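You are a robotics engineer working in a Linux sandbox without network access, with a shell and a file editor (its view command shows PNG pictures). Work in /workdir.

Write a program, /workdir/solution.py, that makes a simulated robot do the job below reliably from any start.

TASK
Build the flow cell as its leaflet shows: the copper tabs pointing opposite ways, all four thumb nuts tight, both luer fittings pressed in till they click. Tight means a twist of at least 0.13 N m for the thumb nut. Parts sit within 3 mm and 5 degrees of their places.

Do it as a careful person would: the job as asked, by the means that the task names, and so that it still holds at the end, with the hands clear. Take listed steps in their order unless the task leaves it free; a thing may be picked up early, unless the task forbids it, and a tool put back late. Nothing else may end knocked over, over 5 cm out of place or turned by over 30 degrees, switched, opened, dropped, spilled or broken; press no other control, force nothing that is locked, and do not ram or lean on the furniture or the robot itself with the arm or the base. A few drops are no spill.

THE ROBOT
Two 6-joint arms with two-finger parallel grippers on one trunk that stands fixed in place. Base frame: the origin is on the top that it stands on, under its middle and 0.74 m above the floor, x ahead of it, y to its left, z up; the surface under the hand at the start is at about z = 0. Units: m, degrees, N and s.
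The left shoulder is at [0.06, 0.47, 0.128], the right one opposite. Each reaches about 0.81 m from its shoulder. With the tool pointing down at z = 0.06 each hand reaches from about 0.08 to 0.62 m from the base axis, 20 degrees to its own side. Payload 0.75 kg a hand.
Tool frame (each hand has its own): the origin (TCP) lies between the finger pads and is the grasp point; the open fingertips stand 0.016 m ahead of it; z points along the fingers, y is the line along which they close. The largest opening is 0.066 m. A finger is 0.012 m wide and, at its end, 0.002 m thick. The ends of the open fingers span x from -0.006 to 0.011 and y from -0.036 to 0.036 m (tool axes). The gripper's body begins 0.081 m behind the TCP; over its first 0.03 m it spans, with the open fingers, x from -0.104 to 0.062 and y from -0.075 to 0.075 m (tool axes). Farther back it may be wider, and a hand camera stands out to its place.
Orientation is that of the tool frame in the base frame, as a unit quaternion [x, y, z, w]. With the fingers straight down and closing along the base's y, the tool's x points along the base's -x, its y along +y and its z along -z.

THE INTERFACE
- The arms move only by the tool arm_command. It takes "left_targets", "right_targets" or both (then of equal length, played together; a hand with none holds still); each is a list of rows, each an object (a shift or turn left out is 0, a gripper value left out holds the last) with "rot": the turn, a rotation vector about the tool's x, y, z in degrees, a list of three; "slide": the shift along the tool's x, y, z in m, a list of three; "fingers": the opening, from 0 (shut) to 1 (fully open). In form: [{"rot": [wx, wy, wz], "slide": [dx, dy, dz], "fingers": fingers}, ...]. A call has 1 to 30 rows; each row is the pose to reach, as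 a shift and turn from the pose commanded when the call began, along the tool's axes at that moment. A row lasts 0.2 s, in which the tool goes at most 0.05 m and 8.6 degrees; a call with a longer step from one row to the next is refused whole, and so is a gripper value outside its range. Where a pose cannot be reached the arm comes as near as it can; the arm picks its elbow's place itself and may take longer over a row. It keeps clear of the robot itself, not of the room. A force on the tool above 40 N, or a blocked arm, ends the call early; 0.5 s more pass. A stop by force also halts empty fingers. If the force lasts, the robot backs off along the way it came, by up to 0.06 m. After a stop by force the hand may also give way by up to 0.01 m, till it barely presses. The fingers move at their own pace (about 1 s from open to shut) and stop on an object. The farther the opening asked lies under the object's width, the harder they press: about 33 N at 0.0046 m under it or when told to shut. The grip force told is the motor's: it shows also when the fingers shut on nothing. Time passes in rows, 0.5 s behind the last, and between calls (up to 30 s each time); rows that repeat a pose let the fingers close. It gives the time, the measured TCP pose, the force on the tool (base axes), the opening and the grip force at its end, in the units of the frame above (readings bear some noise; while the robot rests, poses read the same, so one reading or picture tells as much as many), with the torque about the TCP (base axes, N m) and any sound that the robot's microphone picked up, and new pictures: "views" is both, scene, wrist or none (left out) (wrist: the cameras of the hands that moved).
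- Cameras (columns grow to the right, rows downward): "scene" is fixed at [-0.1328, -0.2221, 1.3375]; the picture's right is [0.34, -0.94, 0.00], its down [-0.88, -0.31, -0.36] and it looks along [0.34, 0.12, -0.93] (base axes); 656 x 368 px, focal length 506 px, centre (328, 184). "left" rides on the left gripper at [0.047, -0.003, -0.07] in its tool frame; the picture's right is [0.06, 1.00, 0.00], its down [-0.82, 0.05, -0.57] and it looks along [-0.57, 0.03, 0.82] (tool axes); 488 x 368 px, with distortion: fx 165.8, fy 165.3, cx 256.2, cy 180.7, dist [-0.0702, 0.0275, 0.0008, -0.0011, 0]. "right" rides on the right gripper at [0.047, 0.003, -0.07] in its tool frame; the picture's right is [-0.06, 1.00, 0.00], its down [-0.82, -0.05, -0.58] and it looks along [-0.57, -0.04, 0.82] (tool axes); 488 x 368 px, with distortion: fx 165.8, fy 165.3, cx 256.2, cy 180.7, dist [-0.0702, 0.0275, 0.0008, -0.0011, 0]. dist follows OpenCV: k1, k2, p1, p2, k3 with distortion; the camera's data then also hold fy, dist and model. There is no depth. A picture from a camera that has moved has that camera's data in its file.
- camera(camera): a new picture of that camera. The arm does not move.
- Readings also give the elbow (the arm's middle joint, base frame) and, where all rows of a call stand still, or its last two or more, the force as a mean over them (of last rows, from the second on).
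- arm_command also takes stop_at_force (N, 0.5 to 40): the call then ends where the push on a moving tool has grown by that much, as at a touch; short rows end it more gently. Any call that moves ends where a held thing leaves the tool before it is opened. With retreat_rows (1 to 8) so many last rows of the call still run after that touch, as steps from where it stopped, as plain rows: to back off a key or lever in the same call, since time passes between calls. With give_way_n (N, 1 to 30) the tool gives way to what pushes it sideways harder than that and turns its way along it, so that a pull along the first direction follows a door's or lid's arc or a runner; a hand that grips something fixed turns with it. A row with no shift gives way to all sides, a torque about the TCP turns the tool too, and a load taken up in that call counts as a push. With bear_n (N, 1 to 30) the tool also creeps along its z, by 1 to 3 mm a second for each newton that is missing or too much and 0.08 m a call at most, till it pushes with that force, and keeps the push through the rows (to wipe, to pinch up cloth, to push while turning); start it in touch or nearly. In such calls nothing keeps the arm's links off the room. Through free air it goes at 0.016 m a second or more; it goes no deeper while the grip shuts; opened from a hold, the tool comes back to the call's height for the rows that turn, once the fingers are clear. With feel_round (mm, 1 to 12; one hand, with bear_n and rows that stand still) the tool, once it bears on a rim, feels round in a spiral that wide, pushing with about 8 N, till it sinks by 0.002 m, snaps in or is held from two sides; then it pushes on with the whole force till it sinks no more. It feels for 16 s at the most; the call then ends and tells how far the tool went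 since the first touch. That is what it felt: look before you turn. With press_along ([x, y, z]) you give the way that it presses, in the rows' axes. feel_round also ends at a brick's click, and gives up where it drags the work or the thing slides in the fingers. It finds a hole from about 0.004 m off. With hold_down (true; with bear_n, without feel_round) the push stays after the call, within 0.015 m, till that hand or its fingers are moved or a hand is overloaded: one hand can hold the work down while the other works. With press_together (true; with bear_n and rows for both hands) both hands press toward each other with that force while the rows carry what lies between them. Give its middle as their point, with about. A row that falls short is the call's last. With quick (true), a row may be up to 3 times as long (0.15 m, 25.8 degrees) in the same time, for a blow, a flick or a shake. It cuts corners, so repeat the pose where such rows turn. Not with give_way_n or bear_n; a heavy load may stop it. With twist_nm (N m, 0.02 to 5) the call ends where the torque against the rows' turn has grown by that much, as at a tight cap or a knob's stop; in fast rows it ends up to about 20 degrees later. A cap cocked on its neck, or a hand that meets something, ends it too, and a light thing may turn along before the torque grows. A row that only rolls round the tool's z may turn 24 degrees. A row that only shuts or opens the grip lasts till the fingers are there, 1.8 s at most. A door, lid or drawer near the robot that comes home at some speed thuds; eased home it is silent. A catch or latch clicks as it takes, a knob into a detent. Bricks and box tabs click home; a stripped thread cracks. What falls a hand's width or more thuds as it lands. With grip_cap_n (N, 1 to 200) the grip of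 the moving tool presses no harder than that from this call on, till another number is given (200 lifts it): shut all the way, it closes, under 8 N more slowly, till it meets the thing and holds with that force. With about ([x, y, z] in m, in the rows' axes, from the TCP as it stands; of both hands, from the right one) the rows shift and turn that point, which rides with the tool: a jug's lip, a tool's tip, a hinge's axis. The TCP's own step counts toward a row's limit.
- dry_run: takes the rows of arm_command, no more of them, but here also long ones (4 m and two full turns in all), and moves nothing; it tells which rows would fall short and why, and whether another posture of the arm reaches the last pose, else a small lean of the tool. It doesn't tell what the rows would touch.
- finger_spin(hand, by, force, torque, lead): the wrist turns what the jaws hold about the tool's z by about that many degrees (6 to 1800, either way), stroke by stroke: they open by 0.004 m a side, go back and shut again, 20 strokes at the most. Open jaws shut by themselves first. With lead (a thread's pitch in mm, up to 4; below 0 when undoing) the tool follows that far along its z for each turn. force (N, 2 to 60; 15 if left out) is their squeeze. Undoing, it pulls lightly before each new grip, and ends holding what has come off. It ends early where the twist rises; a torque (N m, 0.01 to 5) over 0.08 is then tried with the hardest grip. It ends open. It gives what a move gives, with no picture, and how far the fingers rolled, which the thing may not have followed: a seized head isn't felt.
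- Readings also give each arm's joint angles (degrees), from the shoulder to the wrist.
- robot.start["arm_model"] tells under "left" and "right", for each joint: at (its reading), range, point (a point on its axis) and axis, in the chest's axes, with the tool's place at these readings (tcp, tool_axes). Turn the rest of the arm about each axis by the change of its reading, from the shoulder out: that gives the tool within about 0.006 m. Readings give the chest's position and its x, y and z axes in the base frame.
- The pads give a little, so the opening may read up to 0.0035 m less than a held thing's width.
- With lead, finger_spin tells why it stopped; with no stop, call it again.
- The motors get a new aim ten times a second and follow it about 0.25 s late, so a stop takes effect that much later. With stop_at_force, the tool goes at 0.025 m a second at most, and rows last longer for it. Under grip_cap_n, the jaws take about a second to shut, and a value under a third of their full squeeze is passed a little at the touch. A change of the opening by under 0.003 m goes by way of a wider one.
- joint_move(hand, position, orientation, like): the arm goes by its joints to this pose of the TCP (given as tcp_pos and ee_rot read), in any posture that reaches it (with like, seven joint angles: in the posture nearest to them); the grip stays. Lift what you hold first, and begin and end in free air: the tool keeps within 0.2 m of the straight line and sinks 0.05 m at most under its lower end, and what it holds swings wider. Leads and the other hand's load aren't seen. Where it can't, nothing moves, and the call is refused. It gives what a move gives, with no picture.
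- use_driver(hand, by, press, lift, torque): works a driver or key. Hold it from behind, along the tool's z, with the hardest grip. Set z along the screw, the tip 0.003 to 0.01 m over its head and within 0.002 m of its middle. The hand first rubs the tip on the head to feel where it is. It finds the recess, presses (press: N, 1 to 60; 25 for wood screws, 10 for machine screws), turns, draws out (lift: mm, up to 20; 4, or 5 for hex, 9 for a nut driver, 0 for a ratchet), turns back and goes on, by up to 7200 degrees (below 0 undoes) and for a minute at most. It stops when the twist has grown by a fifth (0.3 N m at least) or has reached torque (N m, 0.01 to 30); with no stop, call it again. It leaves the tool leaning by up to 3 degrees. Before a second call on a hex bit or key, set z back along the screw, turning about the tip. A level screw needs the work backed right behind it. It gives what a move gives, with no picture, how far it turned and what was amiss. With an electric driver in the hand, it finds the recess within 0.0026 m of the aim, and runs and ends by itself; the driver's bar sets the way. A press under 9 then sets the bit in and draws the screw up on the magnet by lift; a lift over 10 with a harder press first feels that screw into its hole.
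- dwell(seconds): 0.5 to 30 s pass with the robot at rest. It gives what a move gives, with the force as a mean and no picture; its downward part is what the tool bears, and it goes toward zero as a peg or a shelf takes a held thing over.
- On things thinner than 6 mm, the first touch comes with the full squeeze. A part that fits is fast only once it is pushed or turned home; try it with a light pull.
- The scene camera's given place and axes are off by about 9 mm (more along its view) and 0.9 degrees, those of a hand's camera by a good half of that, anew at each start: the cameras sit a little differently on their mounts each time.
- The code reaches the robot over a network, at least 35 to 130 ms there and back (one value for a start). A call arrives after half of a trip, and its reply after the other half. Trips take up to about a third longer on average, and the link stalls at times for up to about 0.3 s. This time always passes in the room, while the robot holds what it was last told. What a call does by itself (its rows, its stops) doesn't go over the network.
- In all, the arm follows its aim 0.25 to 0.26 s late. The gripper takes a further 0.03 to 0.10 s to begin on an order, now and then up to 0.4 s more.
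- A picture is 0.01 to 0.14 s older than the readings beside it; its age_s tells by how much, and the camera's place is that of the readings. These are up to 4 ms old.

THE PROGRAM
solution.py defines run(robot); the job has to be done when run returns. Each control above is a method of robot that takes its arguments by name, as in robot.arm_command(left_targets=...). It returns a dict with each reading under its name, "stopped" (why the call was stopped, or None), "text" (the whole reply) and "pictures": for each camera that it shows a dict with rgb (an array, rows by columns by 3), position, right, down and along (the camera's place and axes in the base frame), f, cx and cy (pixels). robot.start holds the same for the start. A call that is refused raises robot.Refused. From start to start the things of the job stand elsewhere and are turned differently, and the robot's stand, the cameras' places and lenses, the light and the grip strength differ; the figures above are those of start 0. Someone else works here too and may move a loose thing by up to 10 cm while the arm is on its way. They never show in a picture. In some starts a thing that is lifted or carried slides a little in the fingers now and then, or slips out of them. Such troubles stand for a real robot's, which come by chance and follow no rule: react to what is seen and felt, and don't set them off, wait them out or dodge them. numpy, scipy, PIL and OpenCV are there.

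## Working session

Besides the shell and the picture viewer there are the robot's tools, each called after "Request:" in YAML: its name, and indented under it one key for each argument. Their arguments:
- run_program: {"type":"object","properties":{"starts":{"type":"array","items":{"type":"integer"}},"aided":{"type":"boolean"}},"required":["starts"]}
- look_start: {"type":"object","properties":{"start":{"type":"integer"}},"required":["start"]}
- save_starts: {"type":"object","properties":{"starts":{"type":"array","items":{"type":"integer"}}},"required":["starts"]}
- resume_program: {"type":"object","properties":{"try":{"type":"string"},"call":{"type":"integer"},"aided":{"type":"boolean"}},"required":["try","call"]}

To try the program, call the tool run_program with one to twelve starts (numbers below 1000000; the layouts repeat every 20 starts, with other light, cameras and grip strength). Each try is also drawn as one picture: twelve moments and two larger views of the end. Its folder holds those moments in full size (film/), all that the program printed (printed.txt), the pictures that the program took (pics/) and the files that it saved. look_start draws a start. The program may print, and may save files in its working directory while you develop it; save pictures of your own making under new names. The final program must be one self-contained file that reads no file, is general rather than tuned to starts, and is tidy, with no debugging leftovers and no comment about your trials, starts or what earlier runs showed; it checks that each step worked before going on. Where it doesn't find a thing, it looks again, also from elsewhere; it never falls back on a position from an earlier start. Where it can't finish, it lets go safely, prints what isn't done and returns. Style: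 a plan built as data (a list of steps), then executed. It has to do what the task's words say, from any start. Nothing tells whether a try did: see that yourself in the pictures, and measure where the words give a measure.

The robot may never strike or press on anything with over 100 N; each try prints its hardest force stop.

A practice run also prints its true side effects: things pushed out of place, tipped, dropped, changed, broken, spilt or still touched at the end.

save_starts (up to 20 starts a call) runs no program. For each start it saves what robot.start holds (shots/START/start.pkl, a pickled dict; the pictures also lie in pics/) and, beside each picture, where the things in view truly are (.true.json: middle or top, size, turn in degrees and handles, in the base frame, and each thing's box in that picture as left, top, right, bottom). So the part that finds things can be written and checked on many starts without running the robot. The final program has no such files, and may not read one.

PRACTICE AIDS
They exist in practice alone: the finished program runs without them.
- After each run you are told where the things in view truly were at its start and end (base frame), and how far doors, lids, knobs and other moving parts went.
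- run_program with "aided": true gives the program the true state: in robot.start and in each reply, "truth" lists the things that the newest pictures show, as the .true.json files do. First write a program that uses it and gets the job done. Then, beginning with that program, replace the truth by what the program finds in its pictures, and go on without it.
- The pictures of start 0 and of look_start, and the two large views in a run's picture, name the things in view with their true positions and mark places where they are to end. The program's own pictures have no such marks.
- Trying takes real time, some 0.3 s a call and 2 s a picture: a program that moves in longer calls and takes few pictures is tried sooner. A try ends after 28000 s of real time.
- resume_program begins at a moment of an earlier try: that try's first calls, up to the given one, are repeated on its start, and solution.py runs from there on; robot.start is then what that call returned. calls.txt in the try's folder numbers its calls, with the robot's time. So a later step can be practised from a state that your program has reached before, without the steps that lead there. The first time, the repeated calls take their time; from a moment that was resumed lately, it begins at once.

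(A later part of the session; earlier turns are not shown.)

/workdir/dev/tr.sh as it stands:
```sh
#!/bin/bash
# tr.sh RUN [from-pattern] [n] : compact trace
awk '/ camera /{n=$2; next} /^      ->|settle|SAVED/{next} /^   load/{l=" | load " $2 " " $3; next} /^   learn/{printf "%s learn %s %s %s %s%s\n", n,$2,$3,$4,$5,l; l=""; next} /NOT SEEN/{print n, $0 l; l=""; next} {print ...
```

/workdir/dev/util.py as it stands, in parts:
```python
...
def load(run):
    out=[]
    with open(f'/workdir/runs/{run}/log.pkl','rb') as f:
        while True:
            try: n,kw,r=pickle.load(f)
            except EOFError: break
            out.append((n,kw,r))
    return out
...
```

Request:
run_program:
  starts: [407,411,412,413,415,416,418,419,403,405,414,417]
  aided: true

```text
start 407: the program ran to its end; ended at 1717 s after 945 calls; force stops 0; side effects: none; picture: runs/037_start407/film.png
truly, at the start (base frame, m): cell base middle [0.134, -0.111, 0.041], turned -73.0 degrees; copper collector middle [0.244, 0.178, 0.016], turned 94.0 degrees; graphite electrode middle [0.21, -0.319, 0.018], turned -73.0 degrees; gasket middle [0.342, 0.049, 0.016], turned -86.0 degrees; flow frame middle [0.252, 0.043, 0.019], turned -86.0 degrees; membrane plate middle [0.247, -0.439, 0.016], turned -73.0 degrees; flow frame middle [0.296, -0.293, 0.019], turned -73.0 degrees; gasket middle [0.424, 0.179, 0.016], turned -86.0 degrees; graphite electrode middle [0.432, 0.055, 0.018], turned -86.0 degrees; copper collector middle [0.336, -0.422, 0.016], turned -73.0 degrees; end plate middle [0.334, 0.174, 0.02], turned -86.0 degrees; carbon felt block middle [0.382, -0.266, 0.019], turned -73.0 degrees; thumb nut middle [0.402, -0.109, 0.008], turned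 9.0 degrees; thumb nut middle [0.513, -0.419, 0.008], turned -60.0 degrees; thumb nut middle [0.348, -0.17, 0.008], turned 140.0 degrees; thumb nut middle [0.377, -0.068, 0.008], turned -80.0 degrees
truly, at the end (base frame, m): cell base middle [0.134, -0.113, 0.041], turned -73.0 degrees; copper collector middle [0.131, -0.103, 0.025], turned 106.0 degrees; graphite electrode middle [0.134, -0.113, 0.055], turned 107.0 degrees; gasket middle [0.134, -0.113, 0.032], turned -73.0 degrees; flow frame middle [0.134, -0.113, 0.046], turned 107.0 degrees; membrane plate middle [0.134, -0.113, 0.041], turned -73.0 degrees; flow frame middle [0.133, -0.113, 0.037], turned 107.0 degrees; gasket middle [0.133, -0.113, 0.051], turned -73.0 degrees; graphite electrode middle [0.134, -0.113, 0.028], turned -73.0 degrees; copper collector middle [0.137, -0.123, 0.058], turned -73.0 degrees; end plate middle [0.135, -0.113, 0.064], turned -73.0 degrees; thumb nut middle [0.164, -0.141, 0.077], turned 53.0 degrees; thumb nut middle [0.124, -0.153, 0.077], turned 41.0 degrees; thumb nut middle [0.103, -0.084, 0.077], turned 37.0 degrees; thumb nut middle [0.144, -0.072, 0.077], turned -63.0 degrees; luer fitting middle [0.138, -0.126, 0.076], turned 172.0 degrees
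The flow cell is built.

start 411: the program ran to its end; ended at 1833 s after 1044 calls; force stops 0; side effects: none; picture: runs/037_start411/film.png
truly, at the start (base frame, m): cell base middle [0.265, -0.016, 0.041], turned -11.0 degrees; copper collector middle [0.242, 0.304, 0.016], turned 88.0 degrees; graphite electrode middle [0.279, -0.218, 0.018], turned -89.0 degrees; gasket middle [0.326, 0.165, 0.016], turned -92.0 degrees; flow frame middle [0.236, 0.169, 0.019], turned -92.0 degrees; membrane plate middle [0.282, -0.343, 0.016], turned -89.0 degrees; flow frame middle [0.369, -0.216, 0.019], turned -89.0 degrees; gasket middle [0.421, 0.287, 0.016], turned -92.0 degrees; graphite electrode middle [0.416, 0.162, 0.018], turned -92.0 degrees; copper collector middle [0.372, -0.351, 0.016], turned -89.0 degrees; end plate middle [0.331, 0.29, 0.02], turned -92.0 degrees; carbon felt block middle [0.459, -0.215, 0.019], turned -89.0 degrees; thumb nut middle [0.479, -0.042, 0.008], turned 12.0 degrees; thumb nut middle [0.177, -0.126, 0.008], turned 103.0 degrees; thumb nut middle [0.072, -0.141, 0.008], turned -16.0 degrees; thumb nut middle [0.534, 0.244, 0.008], turned -43.0 degrees
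truly, at the end (base frame, m): cell base middle [0.264, -0.017, 0.041], turned -11.0 degrees; copper collector middle [0.254, -0.015, 0.025], turned 169.0 degrees; graphite electrode middle [0.265, -0.016, 0.028], turned 169.0 degrees; gasket middle [0.264, -0.017, 0.032], turned -11.0 degrees; flow frame middle [0.264, -0.017, 0.037], turned -11.0 degrees; membrane plate middle [0.264, -0.016, 0.041], turned 169.0 degrees; flow frame middle [0.265, -0.017, 0.046], turned 169.0 degrees; gasket middle [0.264, -0.017, 0.051], turned -11.0 degrees; graphite electrode middle [0.264, -0.017, 0.054], turned -11.0 degrees; copper collector middle [0.275, -0.018, 0.058], turned -11.0 degrees; end plate middle [0.265, -0.017, 0.064], turned -11.0 degrees; thumb nut middle [0.296, -0.044, 0.077], turned -73.0 degrees; thumb nut middle [0.304, -0.003, 0.077], turned 80.0 degrees; thumb nut middle [0.225, -0.03, 0.077], turned -89.0 degrees; thumb nut middle [0.233, 0.011, 0.077], turned 121.0 degrees; luer fitting middle [0.252, -0.015, 0.076], turned 147.0 degrees
The flow cell is built.

start 412: the program ran to its end; ended at 1942 s after 1155 calls; force stops 0; side effects: none; picture: runs/037_start412/film.png
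truly, at the start (base frame, m): cell base middle [0.304, -0.139, 0.041], turned -95.0 degrees; copper collector middle [0.142, 0.145, 0.016], turned 114.0 degrees; graphite electrode middle [0.28, -0.306, 0.018], turned -89.0 degrees; gasket middle [0.28, 0.059, 0.016], turned -66.0 degrees; flow frame middle [0.198, 0.022, 0.019], turned -66.0 degrees; membrane plate middle [0.281, -0.431, 0.016], turned -89.0 degrees; flow frame middle [0.37, -0.305, 0.019], turned -89.0 degrees; gasket middle [0.31, 0.21, 0.016], turned -66.0 degrees; graphite electrode middle [0.362, 0.097, 0.018], turned -66.0 degrees; copper collector middle [0.371, -0.44, 0.016], turned -89.0 degrees; end plate middle [0.229, 0.173, 0.02], turned -66.0 degrees; carbon felt block middle [0.46, -0.304, 0.019], turned -89.0 degrees; thumb nut middle [0.153, -0.202, 0.008], turned 39.0 degrees; thumb nut middle [0.417, -0.181, 0.008], turned -126.0 degrees; thumb nut middle [0.396, -0.081, 0.008], turned 74.0 degrees; thumb nut middle [0.212, -0.093, 0.008], turned 84.0 degrees
truly, at the end (base frame, m): cell base middle [0.303, -0.14, 0.041], turned -96.0 degrees; copper collector middle [0.304, -0.129, 0.025], turned 84.0 degrees; graphite electrode middle [0.303, -0.14, 0.054], turned -95.0 degrees; gasket middle [0.303, -0.14, 0.032], turned -96.0 degrees; flow frame middle [0.303, -0.14, 0.036], turned -95.0 degrees; membrane plate middle [0.303, -0.14, 0.041], turned -96.0 degrees; flow frame middle [0.302, -0.14, 0.046], turned -96.0 degrees; gasket middle [0.302, -0.14, 0.051], turned -96.0 degrees; graphite electrode middle [0.303, -0.14, 0.028], turned -96.0 degrees; copper collector middle [0.302, -0.15, 0.058], turned -95.0 degrees; end plate middle [0.303, -0.141, 0.064], turned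 -96.0 degrees; carbon felt block middle [0.302, -0.141, 0.046], turned -96.0 degrees; thumb nut middle [0.285, -0.102, 0.077], turned -119.0 degrees; thumb nut middle [0.327, -0.106, 0.077], turned 138.0 degrees; thumb nut middle [0.278, -0.174, 0.077], turned -148.0 degrees; thumb nut middle [0.32, -0.178, 0.077], turned 62.0 degrees
stack graphite: the graphite slipped out of the fingers
The flow cell is built.

start 413: the program ran to its end; ended at 1792 s after 1020 calls; force stops 0; side effects: none; picture: runs/037_start413/film.png
truly, at the start (base frame, m): cell base middle [0.306, -0.028, 0.041], turned -87.0 degrees; copper collector middle [0.254, 0.25, 0.016], turned 100.0 degrees; graphite electrode middle [0.26, -0.175, 0.018], turned -90.0 degrees; gasket middle [0.367, 0.133, 0.016], turned -80.0 degrees; flow frame middle [0.278, 0.117, 0.019], turned -80.0 degrees; membrane plate middle [0.26, -0.3, 0.016], turned -90.0 degrees; flow frame middle [0.35, -0.175, 0.019], turned -90.0 degrees; gasket middle [0.433, 0.272, 0.016], turned -80.0 degrees; graphite electrode middle [0.455, 0.149, 0.018], turned -80.0 degrees; copper collector middle [0.35, -0.31, 0.016], turned -90.0 degrees; end plate middle [0.344, 0.256, 0.02], turned -80.0 degrees; carbon felt block middle [0.44, -0.175, 0.019], turned -90.0 degrees; thumb nut middle [0.39, -0.03, 0.008], turned 156.0 degrees; thumb nut middle [0.547, -0.321, 0.008], turned -136.0 degrees; thumb nut middle [0.14, -0.11, 0.008], turned -111.0 degrees; thumb nut middle [0.162, -0.036, 0.008], turned 44.0 degrees
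truly, at the end (base frame, m): cell base middle [0.309, -0.032, 0.041], turned -91.0 degrees; copper collector middle [0.309, -0.022, 0.058], turned 90.0 degrees; graphite electrode middle [0.309, -0.032, 0.028], turned -90.0 degrees; gasket middle [0.309, -0.032, 0.051], turned -90.0 degrees; flow frame middle [0.309, -0.032, 0.046], turned -91.0 degrees; membrane plate middle [0.309, -0.032, 0.042], turned -90.0 degrees; flow frame middle [0.309, -0.032, 0.037], turned -90.0 degrees; gasket middle [0.309, -0.032, 0.032], turned -91.0 degrees; graphite electrode middle [0.309, -0.033, 0.055], turned -91.0 degrees; copper collector middle [0.308, -0.042, 0.025], turned -90.0 degrees; end plate middle [0.309, -0.033, 0.064], turned -91.0 degrees; thumb nut middle [0.287, -0.068, 0.077], turned 165.0 degrees; thumb nut middle [0.33, 0.003, 0.077], turned -59.0 degrees; thumb nut middle [0.329, -0.068, 0.077], turned -79.0 degrees; thumb nut middle [0.288, 0.004, 0.077], turned 133.0 degrees; luer fitting middle [0.309, -0.046, 0.076], turned 163.0 degrees
tighten 2: the fingers didn't get round the nut
The flow cell is built.

start 415: the program ran to its end; ended at 2013 s after 1105 calls; force stops 0; side effects: none; picture: runs/037_start415/film.png
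truly, at the start (base frame, m): cell base middle [0.346, -0.131, 0.041], turned 140.0 degrees; copper collector middle [0.205, 0.198, 0.016], turned 90.0 degrees; graphite electrode middle [0.259, -0.3, 0.018], turned -92.0 degrees; gasket middle [0.296, 0.063, 0.016], turned -90.0 degrees; flow frame middle [0.206, 0.063, 0.019], turned -90.0 degrees; membrane plate middle [0.255, -0.425, 0.016], turned -92.0 degrees; flow frame middle [0.349, -0.303, 0.019], turned -92.0 degrees; gasket middle [0.385, 0.189, 0.016], turned -90.0 degrees; graphite electrode middle [0.386, 0.064, 0.018], turned -90.0 degrees; copper collector middle [0.344, -0.438, 0.016], turned -92.0 degrees; end plate middle [0.295, 0.188, 0.02], turned -90.0 degrees; carbon felt block middle [0.439, -0.306, 0.019], turned -92.0 degrees; thumb nut middle [0.47, -0.14, 0.008], turned -119.0 degrees; thumb nut middle [0.541, -0.406, 0.008], turned -128.0 degrees; thumb nut middle [0.323, -0.028, 0.008], turned -89.0 degrees; thumb nut middle [0.47, -0.039, 0.008], turned -142.0 degrees
truly, at the end (base frame, m): cell base middle [0.345, -0.133, 0.041], turned 141.0 degrees; copper collector middle [0.337, -0.126, 0.025], turned 140.0 degrees; graphite electrode middle [0.345, -0.133, 0.028], turned -40.0 degrees; gasket middle [0.344, -0.133, 0.031], turned -39.0 degrees; flow frame middle [0.344, -0.132, 0.046], turned 141.0 degrees; membrane plate middle [0.344, -0.132, 0.041], turned 141.0 degrees; flow frame middle [0.344, -0.133, 0.036], turned -39.0 degrees; gasket middle [0.344, -0.133, 0.051], turned -39.0 degrees; graphite electrode middle [0.344, -0.132, 0.054], turned 141.0 degrees; copper collector middle [0.353, -0.139, 0.058], turned -39.0 degrees; end plate middle [0.345, -0.133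, 0.064], turned -39.0 degrees; thumb nut middle [0.33, -0.094, 0.076], turned -45.0 degrees; thumb nut middle [0.303, -0.126, 0.077], turned 135.0 degrees; thumb nut middle [0.386, -0.139, 0.077], turned -90.0 degrees; thumb nut middle [0.359, -0.172, 0.077], turned 66.0 degrees; luer fitting middle [0.335, -0.124, 0.076], turned 37.0 degrees
stack copper: no copper stays in sight
stack copper: no copper stays in sight
The flow cell is built.

start 416: the program ran to its end; ended at 1561 s after 918 calls; force stops 0; side effects: none; picture: runs/037_start416/film.png
truly, at the start (base frame, m): cell base middle [0.303, -0.04, 0.041], turned -85.0 degrees; copper collector middle [0.193, 0.259, 0.016], turned 84.0 degrees; graphite electrode middle [0.26, -0.175, 0.018], turned -90.0 degrees; gasket middle [0.268, 0.115, 0.016], turned -96.0 degrees; flow frame middle [0.178, 0.125, 0.019], turned -96.0 degrees; membrane plate middle [0.26, -0.3, 0.016], turned -90.0 degrees; flow frame middle [0.35, -0.175, 0.019], turned -90.0 degrees; gasket middle [0.371, 0.229, 0.016], turned -96.0 degrees; graphite electrode middle [0.357, 0.105, 0.018], turned -96.0 degrees; copper collector middle [0.35, -0.31, 0.016], turned -90.0 degrees; end plate middle [0.282, 0.239, 0.02], turned -96.0 degrees; carbon felt block middle [0.44, -0.175, 0.019], turned -90.0 degrees; thumb nut middle [0.143, -0.024, 0.008], turned -117.0 degrees; thumb nut middle [0.123, -0.223, 0.008], turned 73.0 degrees; thumb nut middle [0.211, -0.088, 0.008], turned -9.0 degrees; thumb nut middle [0.431, -0.044, 0.008], turned 74.0 degrees
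truly, at the end (base frame, m): cell base middle [0.303, -0.04, 0.041], turned -85.0 degrees; copper collector middle [0.302, -0.031, 0.058], turned 95.0 degrees; graphite electrode middle [0.303, -0.041, 0.028], turned -85.0 degrees; gasket middle [0.302, -0.04, 0.032], turned -85.0 degrees; flow frame middle [0.302, -0.04, 0.046], turned -85.0 degrees; flow frame middle [0.303, -0.04, 0.037], turned -85.0 degrees; gasket middle [0.303, -0.04, 0.051], turned -86.0 degrees; graphite electrode middle [0.303, -0.041, 0.055], turned -85.0 degrees; copper collector middle [0.304, -0.051, 0.025], turned -85.0 degrees; end plate middle [0.303, -0.041, 0.064], turned -85.0 degrees; thumb nut middle [0.279, -0.006, 0.077], turned -158.0 degrees; thumb nut middle [0.321, -0.003, 0.077], turned 47.0 degrees; thumb nut middle [0.327, -0.074, 0.077], turned 64.0 degrees; thumb nut middle [0.285, -0.078, 0.077], turned 70.0 degrees; luer fitting middle [0.304, -0.054, 0.076], turned 71.0 degrees; luer fitting middle [0.302, -0.028, 0.076], turned 47.0 degrees
run_down 2: the nut isn't down yet
run_down 2: the nut isn't down yet
The flow cell is built.

start 418: the program ran to its end; ended at 1892 s after 1138 calls; force stops 0; side effects: none; picture: runs/037_start418/film.png
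truly, at the start (base frame, m): cell base middle [0.273, -0.021, 0.041], turned -93.0 degrees; copper collector middle [0.267, 0.275, 0.016], turned 82.0 degrees; graphite electrode middle [0.267, -0.173, 0.018], turned -89.0 degrees; gasket middle [0.337, 0.129, 0.016], turned -98.0 degrees; flow frame middle [0.248, 0.142, 0.019], turned -98.0 degrees; membrane plate middle [0.269, -0.298, 0.016], turned -89.0 degrees; flow frame middle [0.357, -0.171, 0.019], turned -89.0 degrees; gasket middle [0.444, 0.24, 0.016], turned -98.0 degrees; graphite electrode middle [0.426, 0.116, 0.018], turned -98.0 degrees; copper collector middle [0.359, -0.306, 0.016], turned -89.0 degrees; end plate middle [0.355, 0.253, 0.02], turned -98.0 degrees; carbon felt block middle [0.447, -0.17, 0.019], turned -89.0 degrees; thumb nut middle [0.132, -0.049, 0.008], turned 71.0 degrees; thumb nut middle [0.476, -0.002, 0.008], turned 71.0 degrees; thumb nut middle [0.415, -0.048, 0.008], turned 74.0 degrees; thumb nut middle [0.183, -0.08, 0.008], turned 100.0 degrees
truly, at the end (base frame, m): cell base middle [0.272, -0.022, 0.041], turned -93.0 degrees; copper collector middle [0.272, -0.012, 0.025], turned 86.0 degrees; graphite electrode middle [0.272, -0.023, 0.028], turned -93.0 degrees; gasket middle [0.272, -0.021, 0.032], turned -93.0 degrees; flow frame middle [0.272, -0.021, 0.037], turned -93.0 degrees; membrane plate middle [0.272, -0.021, 0.041], turned -93.0 degrees; flow frame middle [0.271, -0.021, 0.046], turned -93.0 degrees; gasket middle [0.271, -0.022, 0.051], turned -93.0 degrees; graphite electrode middle [0.272, -0.021, 0.054], turned -93.0 degrees; copper collector middle [0.271, -0.032, 0.058], turned -93.0 degrees; end plate middle [0.272, -0.022,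 0.064], turned -94.0 degrees; thumb nut middle [0.253, 0.015, 0.077], turned -32.0 degrees; thumb nut middle [0.249, -0.057, 0.077], turned -32.0 degrees; thumb nut middle [0.295, 0.013, 0.077], turned -129.0 degrees; thumb nut middle [0.291, -0.059, 0.077], turned 36.0 degrees; luer fitting middle [0.271, -0.035, 0.076], turned 85.0 degrees
stack copper: the copper slipped out of the fingers
The flow cell is built.

start 419: the program ran to its end; ended at 1724 s after 976 calls; force stops 0; side effects: none; picture: runs/037_start419/film.png
truly, at the start (base frame, m): cell base middle [0.289, -0.034, 0.041], turned -82.0 degrees; copper collector middle [0.226, 0.261, 0.016], turned 91.0 degrees; graphite electrode middle [0.187, -0.187, 0.018], turned -92.0 degrees; gasket middle [0.317, 0.127, 0.016], turned -89.0 degrees; flow frame middle [0.227, 0.126, 0.019], turned -89.0 degrees; membrane plate middle [0.182, -0.312, 0.016], turned -92.0 degrees; flow frame middle [0.277, -0.19, 0.019], turned -92.0 degrees; gasket middle [0.406, 0.253, 0.016], turned -89.0 degrees; graphite electrode middle [0.407, 0.128, 0.018], turned -89.0 degrees; copper collector middle [0.272, -0.325, 0.016], turned -92.0 degrees; end plate middle [0.316, 0.252, 0.02], turned -89.0 degrees; carbon felt block middle [0.367, -0.193, 0.019], turned -92.0 degrees; thumb nut middle [0.423, 0.013, 0.008], turned 72.0 degrees; thumb nut middle [0.165, 0.028, 0.008], turned -35.0 degrees; thumb nut middle [0.382, 0.003, 0.008], turned 81.0 degrees; thumb nut middle [0.394, -0.08, 0.008], turned 62.0 degrees
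truly, at the end (base frame, m): cell base middle [0.288, -0.034, 0.041], turned -82.0 degrees; copper collector middle [0.287, -0.025, 0.025], turned 98.0 degrees; graphite electrode middle [0.289, -0.035, 0.055], turned -82.0 degrees; gasket middle [0.288, -0.035, 0.032], turned -82.0 degrees; flow frame middle [0.288, -0.035, 0.046], turned -82.0 degrees; flow frame middle [0.289, -0.034, 0.037], turned -82.0 degrees; gasket middle [0.288, -0.035, 0.051], turned -82.0 degrees; graphite electrode middle [0.288, -0.035, 0.028], turned -82.0 degrees; copper collector middle [0.29, -0.044, 0.058], turned -82.0 degrees; end plate middle [0.289, -0.035, 0.064], turned -82.0 degrees; thumb nut middle [0.304, 0.004, 0.077], turned 73.0 degrees; thumb nut middle [0.262, -0.002, 0.077], turned -158.0 degrees; thumb nut middle [0.272, -0.073, 0.077], turned 131.0 degrees; thumb nut middle [0.314, -0.067, 0.077], turned 41.0 degrees; luer fitting middle [0.291, -0.048, 0.076], turned 148.0 degrees; luer fitting middle [0.287, -0.022, 0.076], turned 33.0 degrees
The flow cell is built.

start 403: the program ran to its end; ended at 1552 s after 596 calls; force stops 0; side effects: none; picture: runs/037_start403/film.png
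truly, at the start (base frame, m): cell base middle [0.282, -0.035, 0.041], turned -17.0 degrees; copper collector middle [0.127, 0.272, 0.016], turned 100.0 degrees; graphite electrode middle [0.168, -0.246, 0.018], turned -71.0 degrees; gasket middle [0.238, 0.154, 0.016], turned -80.0 degrees; flow frame middle [0.149, 0.139, 0.019], turned -80.0 degrees; membrane plate middle [0.209, -0.364, 0.016], turned -71.0 degrees; flow frame middle [0.253, -0.216, 0.019], turned -71.0 degrees; gasket middle [0.306, 0.292, 0.016], turned -80.0 degrees; graphite electrode middle [0.327, 0.169, 0.018], turned -80.0 degrees; copper collector middle [0.297, -0.344, 0.016], turned -71.0 degrees; end plate middle [0.218, 0.277, 0.02], turned -80.0 degrees; carbon felt block middle [0.338, -0.186, 0.019], turned -71.0 degrees; thumb nut middle [0.161, -0.073, 0.008], turned 107.0 degrees; thumb nut middle [0.421, -0.056, 0.008], turned -69.0 degrees; thumb nut middle [0.497, -0.016, 0.008], turned -64.0 degrees; thumb nut middle [0.464, -0.107, 0.008], turned -91.0 degrees
truly, at the end (base frame, m): cell base middle [0.282, -0.035, 0.041], turned -17.0 degrees; copper collector middle [0.127, 0.272, 0.016], turned 100.0 degrees; graphite electrode middle [0.283, -0.035, 0.029], turned 163.0 degrees; gasket middle [0.238, 0.154, 0.016], turned -80.0 degrees; flow frame middle [0.149, 0.139, 0.019], turned -80.0 degrees; membrane plate middle [0.282, -0.036, 0.042], turned -17.0 degrees; flow frame middle [0.283, -0.035, 0.037], turned 163.0 degrees; gasket middle [0.283, -0.035, 0.032], turned -17.0 degrees; graphite electrode middle [0.327, 0.169, 0.018], turned -80.0 degrees; copper collector middle [0.273, -0.032, 0.025], turned 163.0 degrees; end plate middle [0.218, 0.277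, 0.02], turned -80.0 degrees; carbon felt block middle [0.338, -0.187, 0.019], turned -71.0 degrees; thumb nut middle [0.161, -0.073, 0.008], turned 107.0 degrees; thumb nut middle [0.421, -0.056, 0.008], turned -69.0 degrees; thumb nut middle [0.497, -0.016, 0.008], turned -64.0 degrees; thumb nut middle [0.464, -0.107, 0.008], turned -91.0 degrees
stack frame: no frame is to be seen
stack frame: no frame is to be seen
stack frame: no frame is to be seen
stack frame: no frame is to be seen
stack frame: no frame is to be seen
stack frame: no frame is to be seen
Not done: stack frame, bed_down frame, inlay felt, tuck_in felt, stack gasket, bed_down gasket, stack graphite, bed_down graphite, stack copper, bed_down copper, stack end plate, bed_down end plate, put_on 0, run_down 0, put_on 1, run_down 1, put_on 2, run_down 2, put_on 3, run_down 3, tighten 0, tighten 1, tighten 2, tighten 3, tighten 0, tighten 1, tighten 2, tighten 3, press_in luer, press_in luer

start 405: the program ran to its end; ended at 2340 s after 1458 calls; force stops 0; side effects: none; picture: runs/037_start405/film.png
truly, at the start (base frame, m): cell base middle [0.279, -0.025, 0.041], turned -17.0 degrees; copper collector middle [0.12, 0.242, 0.016], turned 117.0 degrees; graphite electrode middle [0.159, -0.212, 0.018], turned -92.0 degrees; gasket middle [0.261, 0.162, 0.016], turned -63.0 degrees; flow frame middle [0.181, 0.122, 0.019], turned -63.0 degrees; membrane plate middle [0.154, -0.337, 0.016], turned -92.0 degrees; flow frame middle [0.249, -0.216, 0.019], turned -92.0 degrees; gasket middle [0.285, 0.314, 0.016], turned -63.0 degrees; graphite electrode middle [0.342, 0.203, 0.018], turned -63.0 degrees; copper collector middle [0.244, -0.35, 0.016], turned -92.0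 degrees; end plate middle [0.205, 0.274, 0.02], turned -63.0 degrees; carbon felt block middle [0.339, -0.219, 0.019], turned -92.0 degrees; thumb nut middle [0.142, -0.108, 0.008], turned -154.0 degrees; thumb nut middle [0.461, -0.032, 0.008], turned -124.0 degrees; thumb nut middle [0.419, -0.178, 0.008], turned 156.0 degrees; thumb nut middle [0.482, 0.248, 0.008], turned -40.0 degrees
truly, at the end (base frame, m): cell base middle [0.278, -0.027, 0.041], turned -17.0 degrees; copper collector middle [0.288, -0.03, 0.058], turned -17.0 degrees; graphite electrode middle [0.279, -0.026, 0.028], turned 163.0 degrees; gasket middle [0.278, -0.027, 0.051], turned -17.0 degrees; flow frame middle [0.279, -0.026, 0.046], turned -17.0 degrees; membrane plate middle [0.278, -0.027, 0.042], turned 163.0 degrees; flow frame middle [0.279, -0.027, 0.037], turned 163.0 degrees; gasket middle [0.278, -0.027, 0.032], turned -17.0 degrees; graphite electrode middle [0.279, -0.027, 0.055], turned -17.0 degrees; copper collector middle [0.27, -0.024, 0.025], turned 163.0 degrees; end plate middle [0.278, -0.026, 0.064], turned -17.0 degrees; thumb nut middle [0.238, -0.036, 0.077], turned -175.0 degrees; thumb nut middle [0.307, -0.058, 0.077], turned -48.0 degrees; thumb nut middle [0.319, -0.017, 0.077], turned -117.0 degrees; thumb nut middle [0.25, 0.004, 0.077], turned -34.0 degrees; luer fitting middle [0.266, -0.023, 0.076], turned -118.0 degrees
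run_down 2: the nut isn't down yet
tighten 1: the nut isn't tight yet
press_in luer: the luer won't go in
The flow cell is built.

start 414: the program ran to its end; ended at 1266 s after 551 calls; force stops 9, the hardest at 62 N; side effects: none; picture: runs/037_start414/film.png
truly, at the start (base frame, m): cell base middle [0.138, -0.239, 0.041], turned 14.0 degrees; copper collector middle [0.26, 0.05, 0.016], turned 90.0 degrees; graphite electrode middle [0.26, -0.375, 0.018], turned -90.0 degrees; gasket middle [0.35, -0.085, 0.016], turned -90.0 degrees; flow frame middle [0.26, -0.085, 0.019], turned -90.0 degrees; membrane plate middle [0.26, -0.5, 0.016], turned -90.0 degrees; flow frame middle [0.35, -0.375, 0.019], turned -90.0 degrees; gasket middle [0.44, 0.04, 0.016], turned -90.0 degrees; graphite electrode middle [0.44, -0.085, 0.018], turned -90.0 degrees; copper collector middle [0.35, -0.51, 0.016], turned -90.0 degrees; end plate middle [0.35, 0.04, 0.02], turned -90.0 degrees; carbon felt block middle [0.44, -0.375, 0.019], turned -90.0 degrees; thumb nut middle [0.399, 0.125, 0.008], turned -54.0 degrees; thumb nut middle [0.551, -0.572, 0.008], turned -8.0 degrees; thumb nut middle [0.389, -0.268, 0.008], turned -72.0 degrees; thumb nut middle [0.312, -0.249, 0.008], turned -2.0 degrees
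truly, at the end (base frame, m): cell base middle [0.138, -0.239, 0.041], turned 14.0 degrees; copper collector middle [0.128, -0.241, 0.025], turned -165.0 degrees; graphite electrode middle [0.138, -0.239, 0.029], turned -166.0 degrees; gasket middle [0.35, -0.085, 0.016], turned -90.0 degrees; flow frame middle [0.139, -0.239, 0.037], turned -166.0 degrees; membrane plate middle [0.184, -0.063, 0.004], turned 17.0 degrees; flow frame middle [0.451, -0.376, 0.009], turned -91.0 degrees; gasket middle [0.138, -0.238, 0.032], turned 14.0 degrees; graphite electrode middle [0.44, -0.085, 0.018], turned -90.0 degrees; copper collector middle [0.353, -0.51, 0.016], turned -91.0 degrees; end plate middle [0.35, 0.04, 0.02], turned -90.0 degrees; carbon felt block middle [0.448, -0.373, 0.019], turned -88.0 degrees; thumb nut middle [0.399, 0.125, 0.008], turned -54.0 degrees; thumb nut middle [0.551, -0.572, 0.008], turned -8.0 degrees; thumb nut middle [0.389, -0.268, 0.008], turned -72.0 degrees; thumb nut middle [0.312, -0.249, 0.008], turned -2.0 degrees
inlay felt: the felt won't go in
inlay felt: the base isn't where it was
inlay felt: no felt is to be seen
inlay felt: no felt is to be seen
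inlay felt: no felt is to be seen
inlay felt: no felt is to be seen
Not done: inlay felt, tuck_in felt, stack gasket, bed_down gasket, stack graphite, bed_down graphite, stack copper, bed_down copper, stack end plate, bed_down end plate, put_on 0, run_down 0, put_on 1, run_down 1, put_on 2, run_down 2, put_on 3, run_down 3, tighten 0, tighten 1, tighten 2, tighten 3, tighten 0, tighten 1, tighten 2, tighten 3, press_in luer, press_in luer

start 417: the program ran to its end; ended at 1821 s after 1050 calls; force stops 0; side effects: none; picture: runs/037_start417/film.png
truly, at the start (base frame, m): cell base middle [0.2, -0.224, 0.041], turned -159.0 degrees; copper collector middle [0.21, 0.116, 0.016], turned 80.0 degrees; graphite electrode middle [0.253, -0.418, 0.018], turned -85.0 degrees; gasket middle [0.275, -0.033, 0.016], turned -100.0 degrees; flow frame middle [0.186, -0.017, 0.019], turned -100.0 degrees; membrane plate middle [0.264, -0.543, 0.016], turned -85.0 degrees; flow frame middle [0.343, -0.411, 0.019], turned -85.0 degrees; gasket middle [0.385, 0.074, 0.016], turned -100.0 degrees; graphite electrode middle [0.363, -0.049, 0.018], turned -100.0 degrees; copper collector middle [0.355, -0.545, 0.016], turned -85.0 degrees; end plate middle [0.297, 0.09, 0.02], turned -100.0 degrees; carbon felt block middle [0.433, -0.403, 0.019], turned -85.0 degrees; thumb nut middle [0.363, -0.281, 0.008], turned -168.0 degrees; thumb nut middle [0.533, -0.499, 0.008], turned -176.0 degrees; thumb nut middle [0.455, -0.254, 0.008], turned 60.0 degrees; thumb nut middle [0.325, -0.183, 0.008], turned -84.0 degrees
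truly, at the end (base frame, m): cell base middle [0.199, -0.226, 0.041], turned -160.0 degrees; copper collector middle [0.19, -0.229, 0.025], turned -160.0 degrees; graphite electrode middle [0.2, -0.225, 0.028], turned -160.0 degrees; gasket middle [0.199, -0.226, 0.031], turned -159.0 degrees; flow frame middle [0.2, -0.225, 0.036], turned -160.0 degrees; flow frame middle [0.2, -0.226, 0.046], turned -160.0 degrees; gasket middle [0.199, -0.225, 0.051], turned -160.0 degrees; graphite electrode middle [0.2, -0.226, 0.054], turned -160.0 degrees; copper collector middle [0.209, -0.222, 0.058], turned 20.0 degrees; end plate middle [0.199, -0.225, 0.064], turned -159.0 degrees; thumb nut middle [0.173, -0.258, 0.077], turned 110.0 degrees; thumb nut middle [0.158, -0.219, 0.077], turned 169.0 degrees; thumb nut middle [0.226, -0.194, 0.077], turned -47.0 degrees; thumb nut middle [0.241, -0.233, 0.076], turned -45.0 degrees; luer fitting middle [0.187, -0.23, 0.076], turned -35.0 degrees; luer fitting middle [0.212, -0.221, 0.076], turned 130.0 degrees
press_in luer: the luer won't go in
The flow cell is built.
```

```bash
cd /workdir; bash dev/tr.sh 037_start414 | awk '/STEP stack membrane/{f=1} /STEP inlay felt attempt 1/{exit} f' | grep -v "learn" | cut -c1-175 | head -90
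```

```text
STEP stack membrane attempt 0 call 124
 candidate membrane 0.77 [ 253. -514. 15. 86.1 0. ]
CHOICE membrane right 1.55 tilt 0 [ 253. -514. 15. 86.1 0. ] call 126
 spot membrane [ 253. -514. 15. 86.1 0. ] [(0.85, [248.0, -504.0, 87.0])]
CHOICE membrane right 1.84 tilt 0 [ 248.7 -504.6 15.1 88.6 0.1] call 128
 at grip [ 0.3 -0.8 -0.5 -0. -0.1 0.4] 3.3
 width 0.0569 25.6
 miss [ 0.1 0.2 0.3 0.3 0.4 -0.3] [0.6, 0.5, 2.3]
 dip 0 [0. 0.]
 miss [ 0.7 0.1 -9.4 -0.3 0. -0.1] [1.7, 1.0, 3.2]
 down [ 0.7 -0.2 8.2 -0.3 -0.1 0.3] [1.0, 1.1, 2.8]
STEP bed_down membrane attempt 0 call 149
 CHECK membrane 0.97 0.68 [ 0.6 0.2 2.5 0.5 -2.5 -0.6]
 truth cell base [0.138, -0.239, 0.041] 14.0 0 [0.0, 0.082]
 truth membrane plate [0.138, -0.239, 0.042] 14.0 0 [0.041, 0.043]
 colour membrane 1.0
 retake membrane 0.54 1.0 [ 1.4 -2.4 0.4 4.5 -0.8 -0.2]
 pat 0.048 [ 0.5 -0.1 0.4] 14.2
 CHECK membrane 0.99 0.64 [ 0.2 -0.3 2.5 -0.1 -2.3 -0.3]
 truth cell base [0.138, -0.239, 0.041] 14.0 0 [0.0, 0.082]
 truth membrane plate [0.138, -0.239, 0.042] 14.0 0 [0.041, 0.043]
 colour membrane 1.0
STEP stack frame attempt 0 call 164
CHOICE frame right 0.47 tilt 0 [ 343. -388. 15. 86.1 0. ] call 164
 spot frame [ 343. -388. 15. 86.1 0. ] [(0.76, [340.0, -380.0, 87.0])]
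CHOICE frame right 0.47 tilt 0 [ 340.2 -381.2 15.1 88.7 0. ] call 166
 at grip [-0.9 -0.1 -0.3 -0. -0.1 0.1] 2.1
 width 0.0569 26.3
 miss [-0.4 0. -0.3 -0.3 -0.3 -0. ] [0.7, 0.3, 3.1]
 dip 0 [0. 0.]
 miss [-0.3 -0.3 -8.7 -0. 0.1 -0. ] [1.4, 0.6, 2.0]
 down [-0.2 -0.5 2.4 -0.1 0. 0.1] [0.9, 0.9, 2.1]
STEP bed_down frame attempt 0 call 186
 CHECK frame 0.99 0.74 [ 0.3 -0.8 1. 0.2 0.1 -0.2]
 truth cell base [0.138, -0.239, 0.041] 14.0 0 [0.0, 0.082]
 truth flow frame [0.139, -0.239, 0.037] -166.0 0 [0.033, 0.041]
 truth flow frame [0.139, -0.239, 0.047] -166.0 0 [0.043, 0.051]
 colour frame 0.99
STEP inlay felt attempt 0 call 187
 candidate felt 0.61 [ 433.8 -387.1 15. 85.3 0. ]
CHOICE felt right 0.46 tilt 0 [ 433.8 -387.1 15. 85.3 0. ] call 189
 spot felt [ 433.8 -387.1 15. 85.3 0. ] [(0.69, [431.0, -383.0, 90.0])]
CHOICE felt right 0.47 tilt 0 [ 431.4 -382.5 14.9 88.6 0. ] call 191
 pat 0.012 [1. 0.6 0.7] 16.9
 width 0.026 26.1
 pinch [ 0.4 1.2 1. -0.1 0.1 -0.2] 1.5
 width 0.0255 25.8
 pinch [-0.2 0.7 -0.3 -0.1 0.1 0. ] 2.1
 miss [-0.3 -0.5 1. -0.1 -0.3 0.5] [-0.4, 1.2, 2.4]
 tips 3.8277759107104776
 dip 0 [0. 0.]
 grope 0.5 1.0
 miss [-0.8 -0.1 -0.4 -1.6 0.6 -0.4] [-2.9, -1.3, 13.5]
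 dip 1 [0.3 0. ]
 grope 0.7 1.0
 miss [-0.2 0.4 -0.8 0.8 -7.3 0.1] [-3.3, -3.0, 15.1]
 dip 2 [ 0.4 -0.6]
 grope 0.59 1.0
 miss [ 3.2 0.1 -1.6 0.6 0.5 -1.2] [-2.1, -3.0, 18.0]
 dip 3 [-0.5 0.2]
 grope 0.69 1.0
 miss [-0.9 1.2 -0. 0.8 -1. 0.4] [-1.1, -1.3, 15.5]
 dip 4 [-1.2 -0.8]
 miss [-0.7 -0.3 -1. 0.3 -0.1 0.1] [-0.4, -1.0, 16.4]
 dip 5 [ 0.4 -1.1]
 grope 0.68 1.0
 miss [-1. 0.3 2.5 0.4 -5.8 0.3] [-1.8, -1.2, 16.0]
 dip 6 [0. 0.2]
 grope 0.57 1.0
 miss [ 3. 0.6 -0.5 0.2 1.5 -0.2] [-1.6, -3.7, 28.2]
 dip 7 [-1.5 -1.8]
 miss [ 2.6 0.6 -0.7 0.6 -0.4 -0. ] [1.2, 1.0, 10.3]
TROUBLE inlay felt the felt won't go in
 truth: [('cell', [138, -239, 41], 14.0, 0), ('gasket', [350, -85, 16], -90.0, 0), ('graphite', [440, -85, 18], -90.0, 0), ('copper', [350, -510, 16], -90.0, 0), ('end plate',
```

View /workdir/runs/037_start414/film.png

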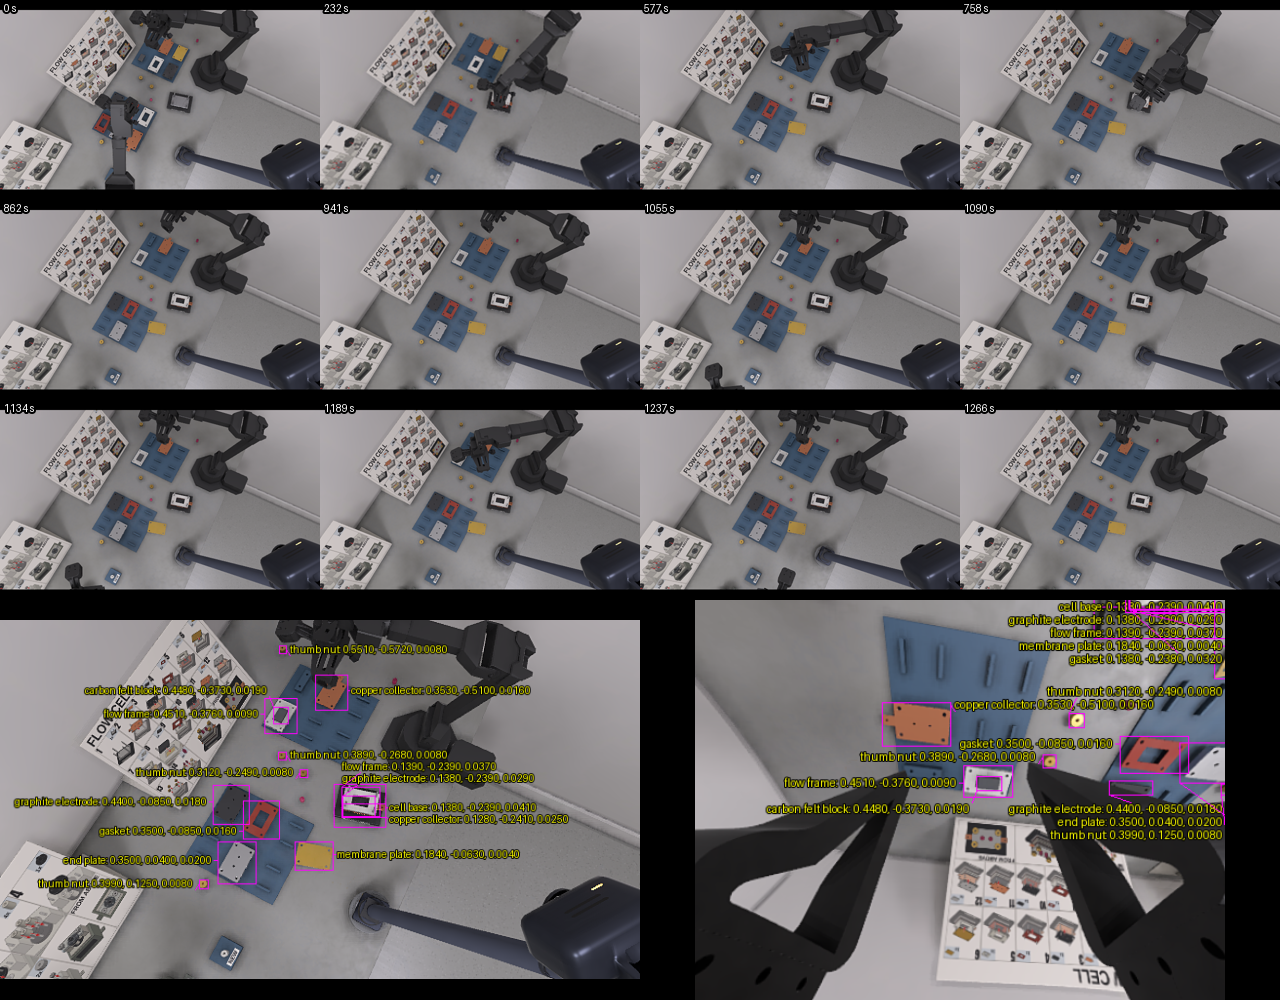

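```bash
cd /workdir; bash dev/tr.sh 037_start414 | awk '/TROUBLE inlay felt the felt won/{f=1} /STEP inlay felt attempt 3/{exit} f' | cut -c1-175 | head -60; grep -A1 "TROUBLE" runs/037_start414/trace.txt | grep truth: | head -3 | cut -c1-900; grep -c "stopped" runs/037_start414/trace.txt;  grep "stopped" runs/037_start414/trace.txt | head -4 | cut -c1-250
```

```text
TROUBLE inlay felt the felt won't go in
 truth: [('cell', [138, -239, 41], 14.0, 0), ('gasket', [350, -85, 16], -90.0, 0), ('graphite', [440, -85, 18], -90.0, 0), ('copper', [350, -510, 16], -90.0, 0), ('end plate',
STEP inlay felt attempt 1 call 239
242 NOT SEEN cell 0.64 1.0 | load 1.0 0.61
242 NOT SEEN cell 0.63 1.0
242 NOT SEEN cell 0.43 1.0
242 NOT SEEN cell 0.29 0.25
244 NOT SEEN cell 0.54 0.94 | load 1.0 0.61
244 NOT SEEN cell 0.57 0.94
244 NOT SEEN cell 0.56 0.49
244 NOT SEEN cell 0.28 0.41
246 NOT SEEN cell 0.56 1.0 | load 1.0 0.61
246 NOT SEEN cell 0.56 1.0
246 NOT SEEN cell 0.47 0.31
246 NOT SEEN cell 0.43 0.49
248 NOT SEEN cell 0.48 1.0 | load 0.96 0.61
248 NOT SEEN cell 0.47 1.0
248 NOT SEEN cell 0.32 0.74
248 NOT SEEN cell 0.42 0.54
TROUBLE inlay felt the base isn't where it was
 truth: [('cell', [138, -239, 41], 14.0, 0), ('gasket', [350, -85, 16], -90.0, 0), ('membrane', [184, -63, 4], 17.0, 3), ('frame', [228, -172, 140], 154.0, 3), ('graphite', [4
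STEP inlay felt attempt 2 call 254
CHOICE felt right 0.54 tilt 0 [ 430.5 -382.5 15.6 88.5 0. ] call 254
 spot felt [ 430.5 -382.5 15.6 88.5 0. ] []
 spot felt [ 430.5 -382.5 15.6 88.5 0. ] []
 candidate felt 0.41 [ 691.4 -218.5 15. 66.3 0. ]
CHOICE felt right 3.69 tilt 35 [ 691.4 -218.5 15. 66.3 0. ] call 288
 # 290 arm_command stopped in row 15 (right hand): the force on the tool passed its limit at 48 N (the readings are from after the stop); the commanded pose is now the measure
 spot felt [ 691.4 -218.5 15. 66.3 0. ] []
 spot felt [ 691.4 -218.5 15. 66.3 0. ] []
 candidate felt 0.45 [ 749.1 -205.3 15. 66.3 0. ]
CHOICE felt right 8.39 tilt 35 [ 749.1 -205.3 15. 66.3 0. ] call 322
 # 324 arm_command stopped in row 13 (right hand): the force on the tool passed its limit at 52 N (the readings are from after the stop); the commanded pose is now the measure
 spot felt [ 749.1 -205.3 15. 66.3 0. ] []
 # 326 arm_command stopped in row 3 (right hand): the force on the tool passed its limit at 47 N (the readings are from after the stop); the commanded pose is now the measured
 spot felt [ 749.1 -205.3 15. 66.3 0. ] []
TROUBLE inlay felt no felt is to be seen
 truth: [('cell', [138, -239, 41], 14.0, 0), ('gasket', [350, -85, 16], -90.0, 0), ('membrane', [184, -63, 4], 17.0, 3), ('frame', [451, -376, 9], -91.0, 0), ('graphite', [440
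9
   # 290 arm_command stopped in row 15 (right hand): the force on the tool passed its limit at 48 N (the readings are from after the stop); the commanded pose is now the measured one
   # 324 arm_command stopped in row 13 (right hand): the force on the tool passed its limit at 52 N (the readings are from after the stop); the commanded pose is now the measured one
   # 326 arm_command stopped in row 3 (right hand): the force on the tool passed its limit at 47 N (the readings are from after the stop); the commanded pose is now the measured one
   # 388 arm_command stopped in row 13 (right hand): the force on the tool passed its limit at 47 N (the readings are from after the stop); the commanded pose is now the measured one
```

```bash
cd /workdir/dev; cat v1.py; cat > t45.py <<'E'
from util import *
run,a,b=sys.argv[1],int(sys.argv[2]),int(sys.argv[3]); keys=sys.argv[4].split(',')
for name,kw,r in load(run):
    if a<=r.get('n',0)<=b:
        side='left' if 'left_targets' in kw else 'right'
        if name=='camera':
            T=r['truth']['things'] if isinstance(r.get('truth'),dict) else r.get('truth') or []
            print(r['n'],'cam',kw['camera'],[(t['name'][:9],np.round(np.array(t['centre'])*1000).astype(int).tolist(),t['tilt']) for t in T if any(k in t['name'] for k in keys) and (t['centre'][2]>.04 or 'fra' not in t['name'])])
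        else: print(r['n'],len(kw.get(side+'_targets',[])),np.round(np.array(r[side+'_tcp_pos'])*1000,1),r[side+'_wrist_force'],r[side+'_grip_width'],r.get('heard'),r['stopped'])
E
python3 t45.py 037_start414 205 262 felt,frame,membrane | cut -c1-220
```

```text
from util import *
run=sys.argv[1]; want=[int(x) for x in sys.argv[2].split(',')]
L={e[2].get('n',i):e for i,e in enumerate(load(run))}; ims=[]
for n in want:
    for c,p in dec(L[n][2]).get('pictures',{}).items(): ims.append(label(np.ascontiguousarray(p['rgb']),f'{n} {c}'))
sheet(ims,cols=int(sys.argv[3]) if len(sys.argv)>3 else 3)
205 1 [ 440.8 -367.    55.1] [3.6, 0.0, -2.4] 0.0378 None None
206 11 [ 438.4 -368.4   35.7] [-1.2, 1.3, 1.3] 0.0378 None None
207 1 [ 437.8 -368.6   35. ] [-2.2, -0.5, 1.5] 0.026 None None
208 1 [ 437.1 -368.7   34.3] [-2.2, -1.2, 1.6] 0.0389 None None
209 11 [ 440.5 -368.7   37.1] [0.5, 0.3, 3.2] 0.0389 None None
210 11 [ 438.5 -368.1   36.6] [0.5, -0.7, 2.6] 0.0389 None None
211 1 [ 438.3 -368.    36.3] [-0.5, 0.6, 2.1] 0.0255 None None
212 7 [ 437.7 -367.5   75.8] [1.7, -0.1, -2.4] 0.0255 None None
213 cam right [('membrane ', [138, -239, 42], 0), ('flow fram', [139, -239, 47], 0), ('carbon fe', [439, -374, 59], 6)]
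214 16 [ 132.5 -127.6  157.2] [-0.6, -5.0, -1.7] 0.0255 None None
215 cam right [('membrane ', [138, -239, 42], 0), ('flow fram', [139, -239, 47], 0), ('carbon fe', [140, -138, 141], 6)]
216 6 [ 133.4 -230.3  128.1] [-1.0, 0.2, 2.5] 0.0255 None None
217 cam right [('membrane ', [138, -239, 42], 0), ('flow fram', [139, -239, 47], 0), ('carbon fe', [141, -240, 112], 6)]
218 3 [ 133.9 -230.9   95.9] [-0.7, 0.7, 1.6] 0.0255 None None
219 cam right [('membrane ', [138, -239, 42], 0), ('flow fram', [139, -239, 47], 0), ('carbon fe', [141, -241, 80], 5)]
220 11 [ 135.  -229.9   78.4] [-1.9, 0.3, 2.7] 0.0254 None None
221 11 [ 131.9 -230.2   78.2] [-0.4, 1.2, 2.4] 0.0254 None None
222 cam right [('membrane ', [138, -239, 42], 0), ('flow fram', [139, -239, 47], 0), ('carbon fe', [138, -240, 62], 5)]
223 14 [ 133.3 -229.7   68.8] [-2.9, -1.3, 13.5] 0.0254 None None
224 cam right [('membrane ', [138, -238, 42], 0), ('flow fram', [139, -239, 46], 0), ('carbon fe', [139, -240, 53], 5)]
225 14 [ 134.7 -229.6   68. ] [-3.3, -3.0, 15.1] 0.0254 None None
226 cam right [('membrane ', [138, -238, 42], 0), ('flow fram', [139, -239, 46], 0), ('carbon fe', [140, -239, 51], 7)]
227 14 [ 139.2 -228.7   67.4] [-2.1, -3.0, 18.0] 0.0254 None None
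228 cam right [('membrane ', [138, -238, 42], 0), ('flow fram', [139, -239, 46], 0), ('carbon fe', [141, -238, 52], 5)]
229 14 [ 135.6 -228.2   68.4] [-1.1, -1.3, 15.5] 0.026 None None
230 cam right [('membrane ', [138, -238, 42], 0), ('flow fram', [139, -239, 46], 0), ('carbon fe', [138, -238, 54], 2)]
231 14 [ 136.4 -229.5   67. ] [-0.4, -1.0, 16.4] 0.0253 None None
232 cam right [('membrane ', [138, -238, 42], 0), ('flow fram', [138, -239, 46], 0), ('carbon fe', [139, -240, 52], 1)]
233 14 [ 137.8 -229.1   67.1] [-1.8, -1.2, 16.0] 0.0253 None None
234 cam right [('membrane ', [138, -238, 42], 0), ('flow fram', [138, -239, 46], 0), ('carbon fe', [140, -239, 53], 3)]
235 14 [ 141.  -227.    66.2] [-1.6, -3.7, 28.2] 0.0253 None None
236 cam right [('membrane ', [138, -238, 42], 0), ('flow fram', [138, -239, 46], 0), ('carbon fe', [141, -238, 53], 1)]
237 14 [ 139.2 -227.6   66.2] [1.2, 1.0, 10.3] 0.0252 None None
238 cam right [('membrane ', [137, -239, 42], 0), ('flow fram', [137, -239, 46], 0), ('carbon fe', [140, -238, 53], 4)]
239 cam scene [('membrane ', [137, -239, 42], 0), ('flow fram', [137, -239, 46], 0), ('carbon fe', [140, -238, 53], 4)]
240 cam right [('membrane ', [137, -239, 42], 0), ('flow fram', [137, -239, 46], 0), ('carbon fe', [140, -238, 53], 4)]
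241 9 [ 161.2 -118.2  156.9] [-1.0, -6.4, -3.2] 0.0252 None None
242 cam right [('membrane ', [161, -131, 132], 3), ('flow fram', [161, -131, 137], 3), ('carbon fe', [164, -130, 144], 3)]
243 7 [ 205.5 -273.5  161.2] [3.2, 4.3, 0.2] 0.0252 None None
244 cam right [('membrane ', [184, -63, 4], 3), ('flow fram', [203, -285, 141], 2), ('carbon fe', [205, -284, 148], 4)]
245 8 [  77.2 -124.7  155.9] [-0.8, -4.8, -2.5] 0.0252 None None
246 cam right [('membrane ', [184, -63, 4], 3), ('flow fram', [85, -142, 137], 3), ('carbon fe', [86, -140, 144], 4)]
247 14 [ 231.2 -166.2  161.6] [4.1, 6.0, -0.3] 0.0252 None None
248 cam right [('membrane ', [184, -63, 4], 3), ('flow fram', [228, -171, 140], 3), ('carbon fe', [231, -172, 147], 3)]
249 cam scene [('membrane ', [184, -63, 4], 3), ('flow fram', [228, -172, 140], 3), ('carbon fe', [231, -172, 147], 3)]
250 20 [ 438.3 -360.7   92.6] [0.4, 0.8, 1.9] 0.0252 None None
251 3 [ 438.  -361.1   50.5] [0.6, 1.5, 2.2] 0.0252 None None
252 11 [ 436.6 -360.9   34.9] [1.0, 0.9, 1.2] 0.0252 None None
253 4 [ 437.3 -360.8   31.9] [0.9, 2.1, 6.5] 0.0252 None None
254 1 [ 436.4 -360.9   31. ] [-1.2, -0.2, 3.5] 0.0386 None None
255 20 [ 439.1 -356.1  136.4] [6.4, 2.5, 0.1] 0.0662 None None
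256 15 [ 439.1 -352.6  139.5] [-5.8, -1.9, -2.5] 0.0662 None None
257 cam right [('membrane ', [184, -63, 4], 3), ('carbon fe', [448, -373, 19], 0)]
258 4 [ 436.6 -280.2  139.5] [-5.9, -2.9, -2.3] 0.0662 None None
259 cam right [('membrane ', [184, -63, 4], 3), ('carbon fe', [448, -373, 19], 0)]
260 17 [ 315.4 -416.1  252.6] [4.3, 1.2, 2.7] 0.0662 None None
261 cam scene [('membrane ', [184, -63, 4], 3), ('carbon fe', [448, -373, 19], 0)]
262 7 [ 268.1 -280.9  248.4] [-3.3, -3.3, -3.2] 0.0662 None None
```

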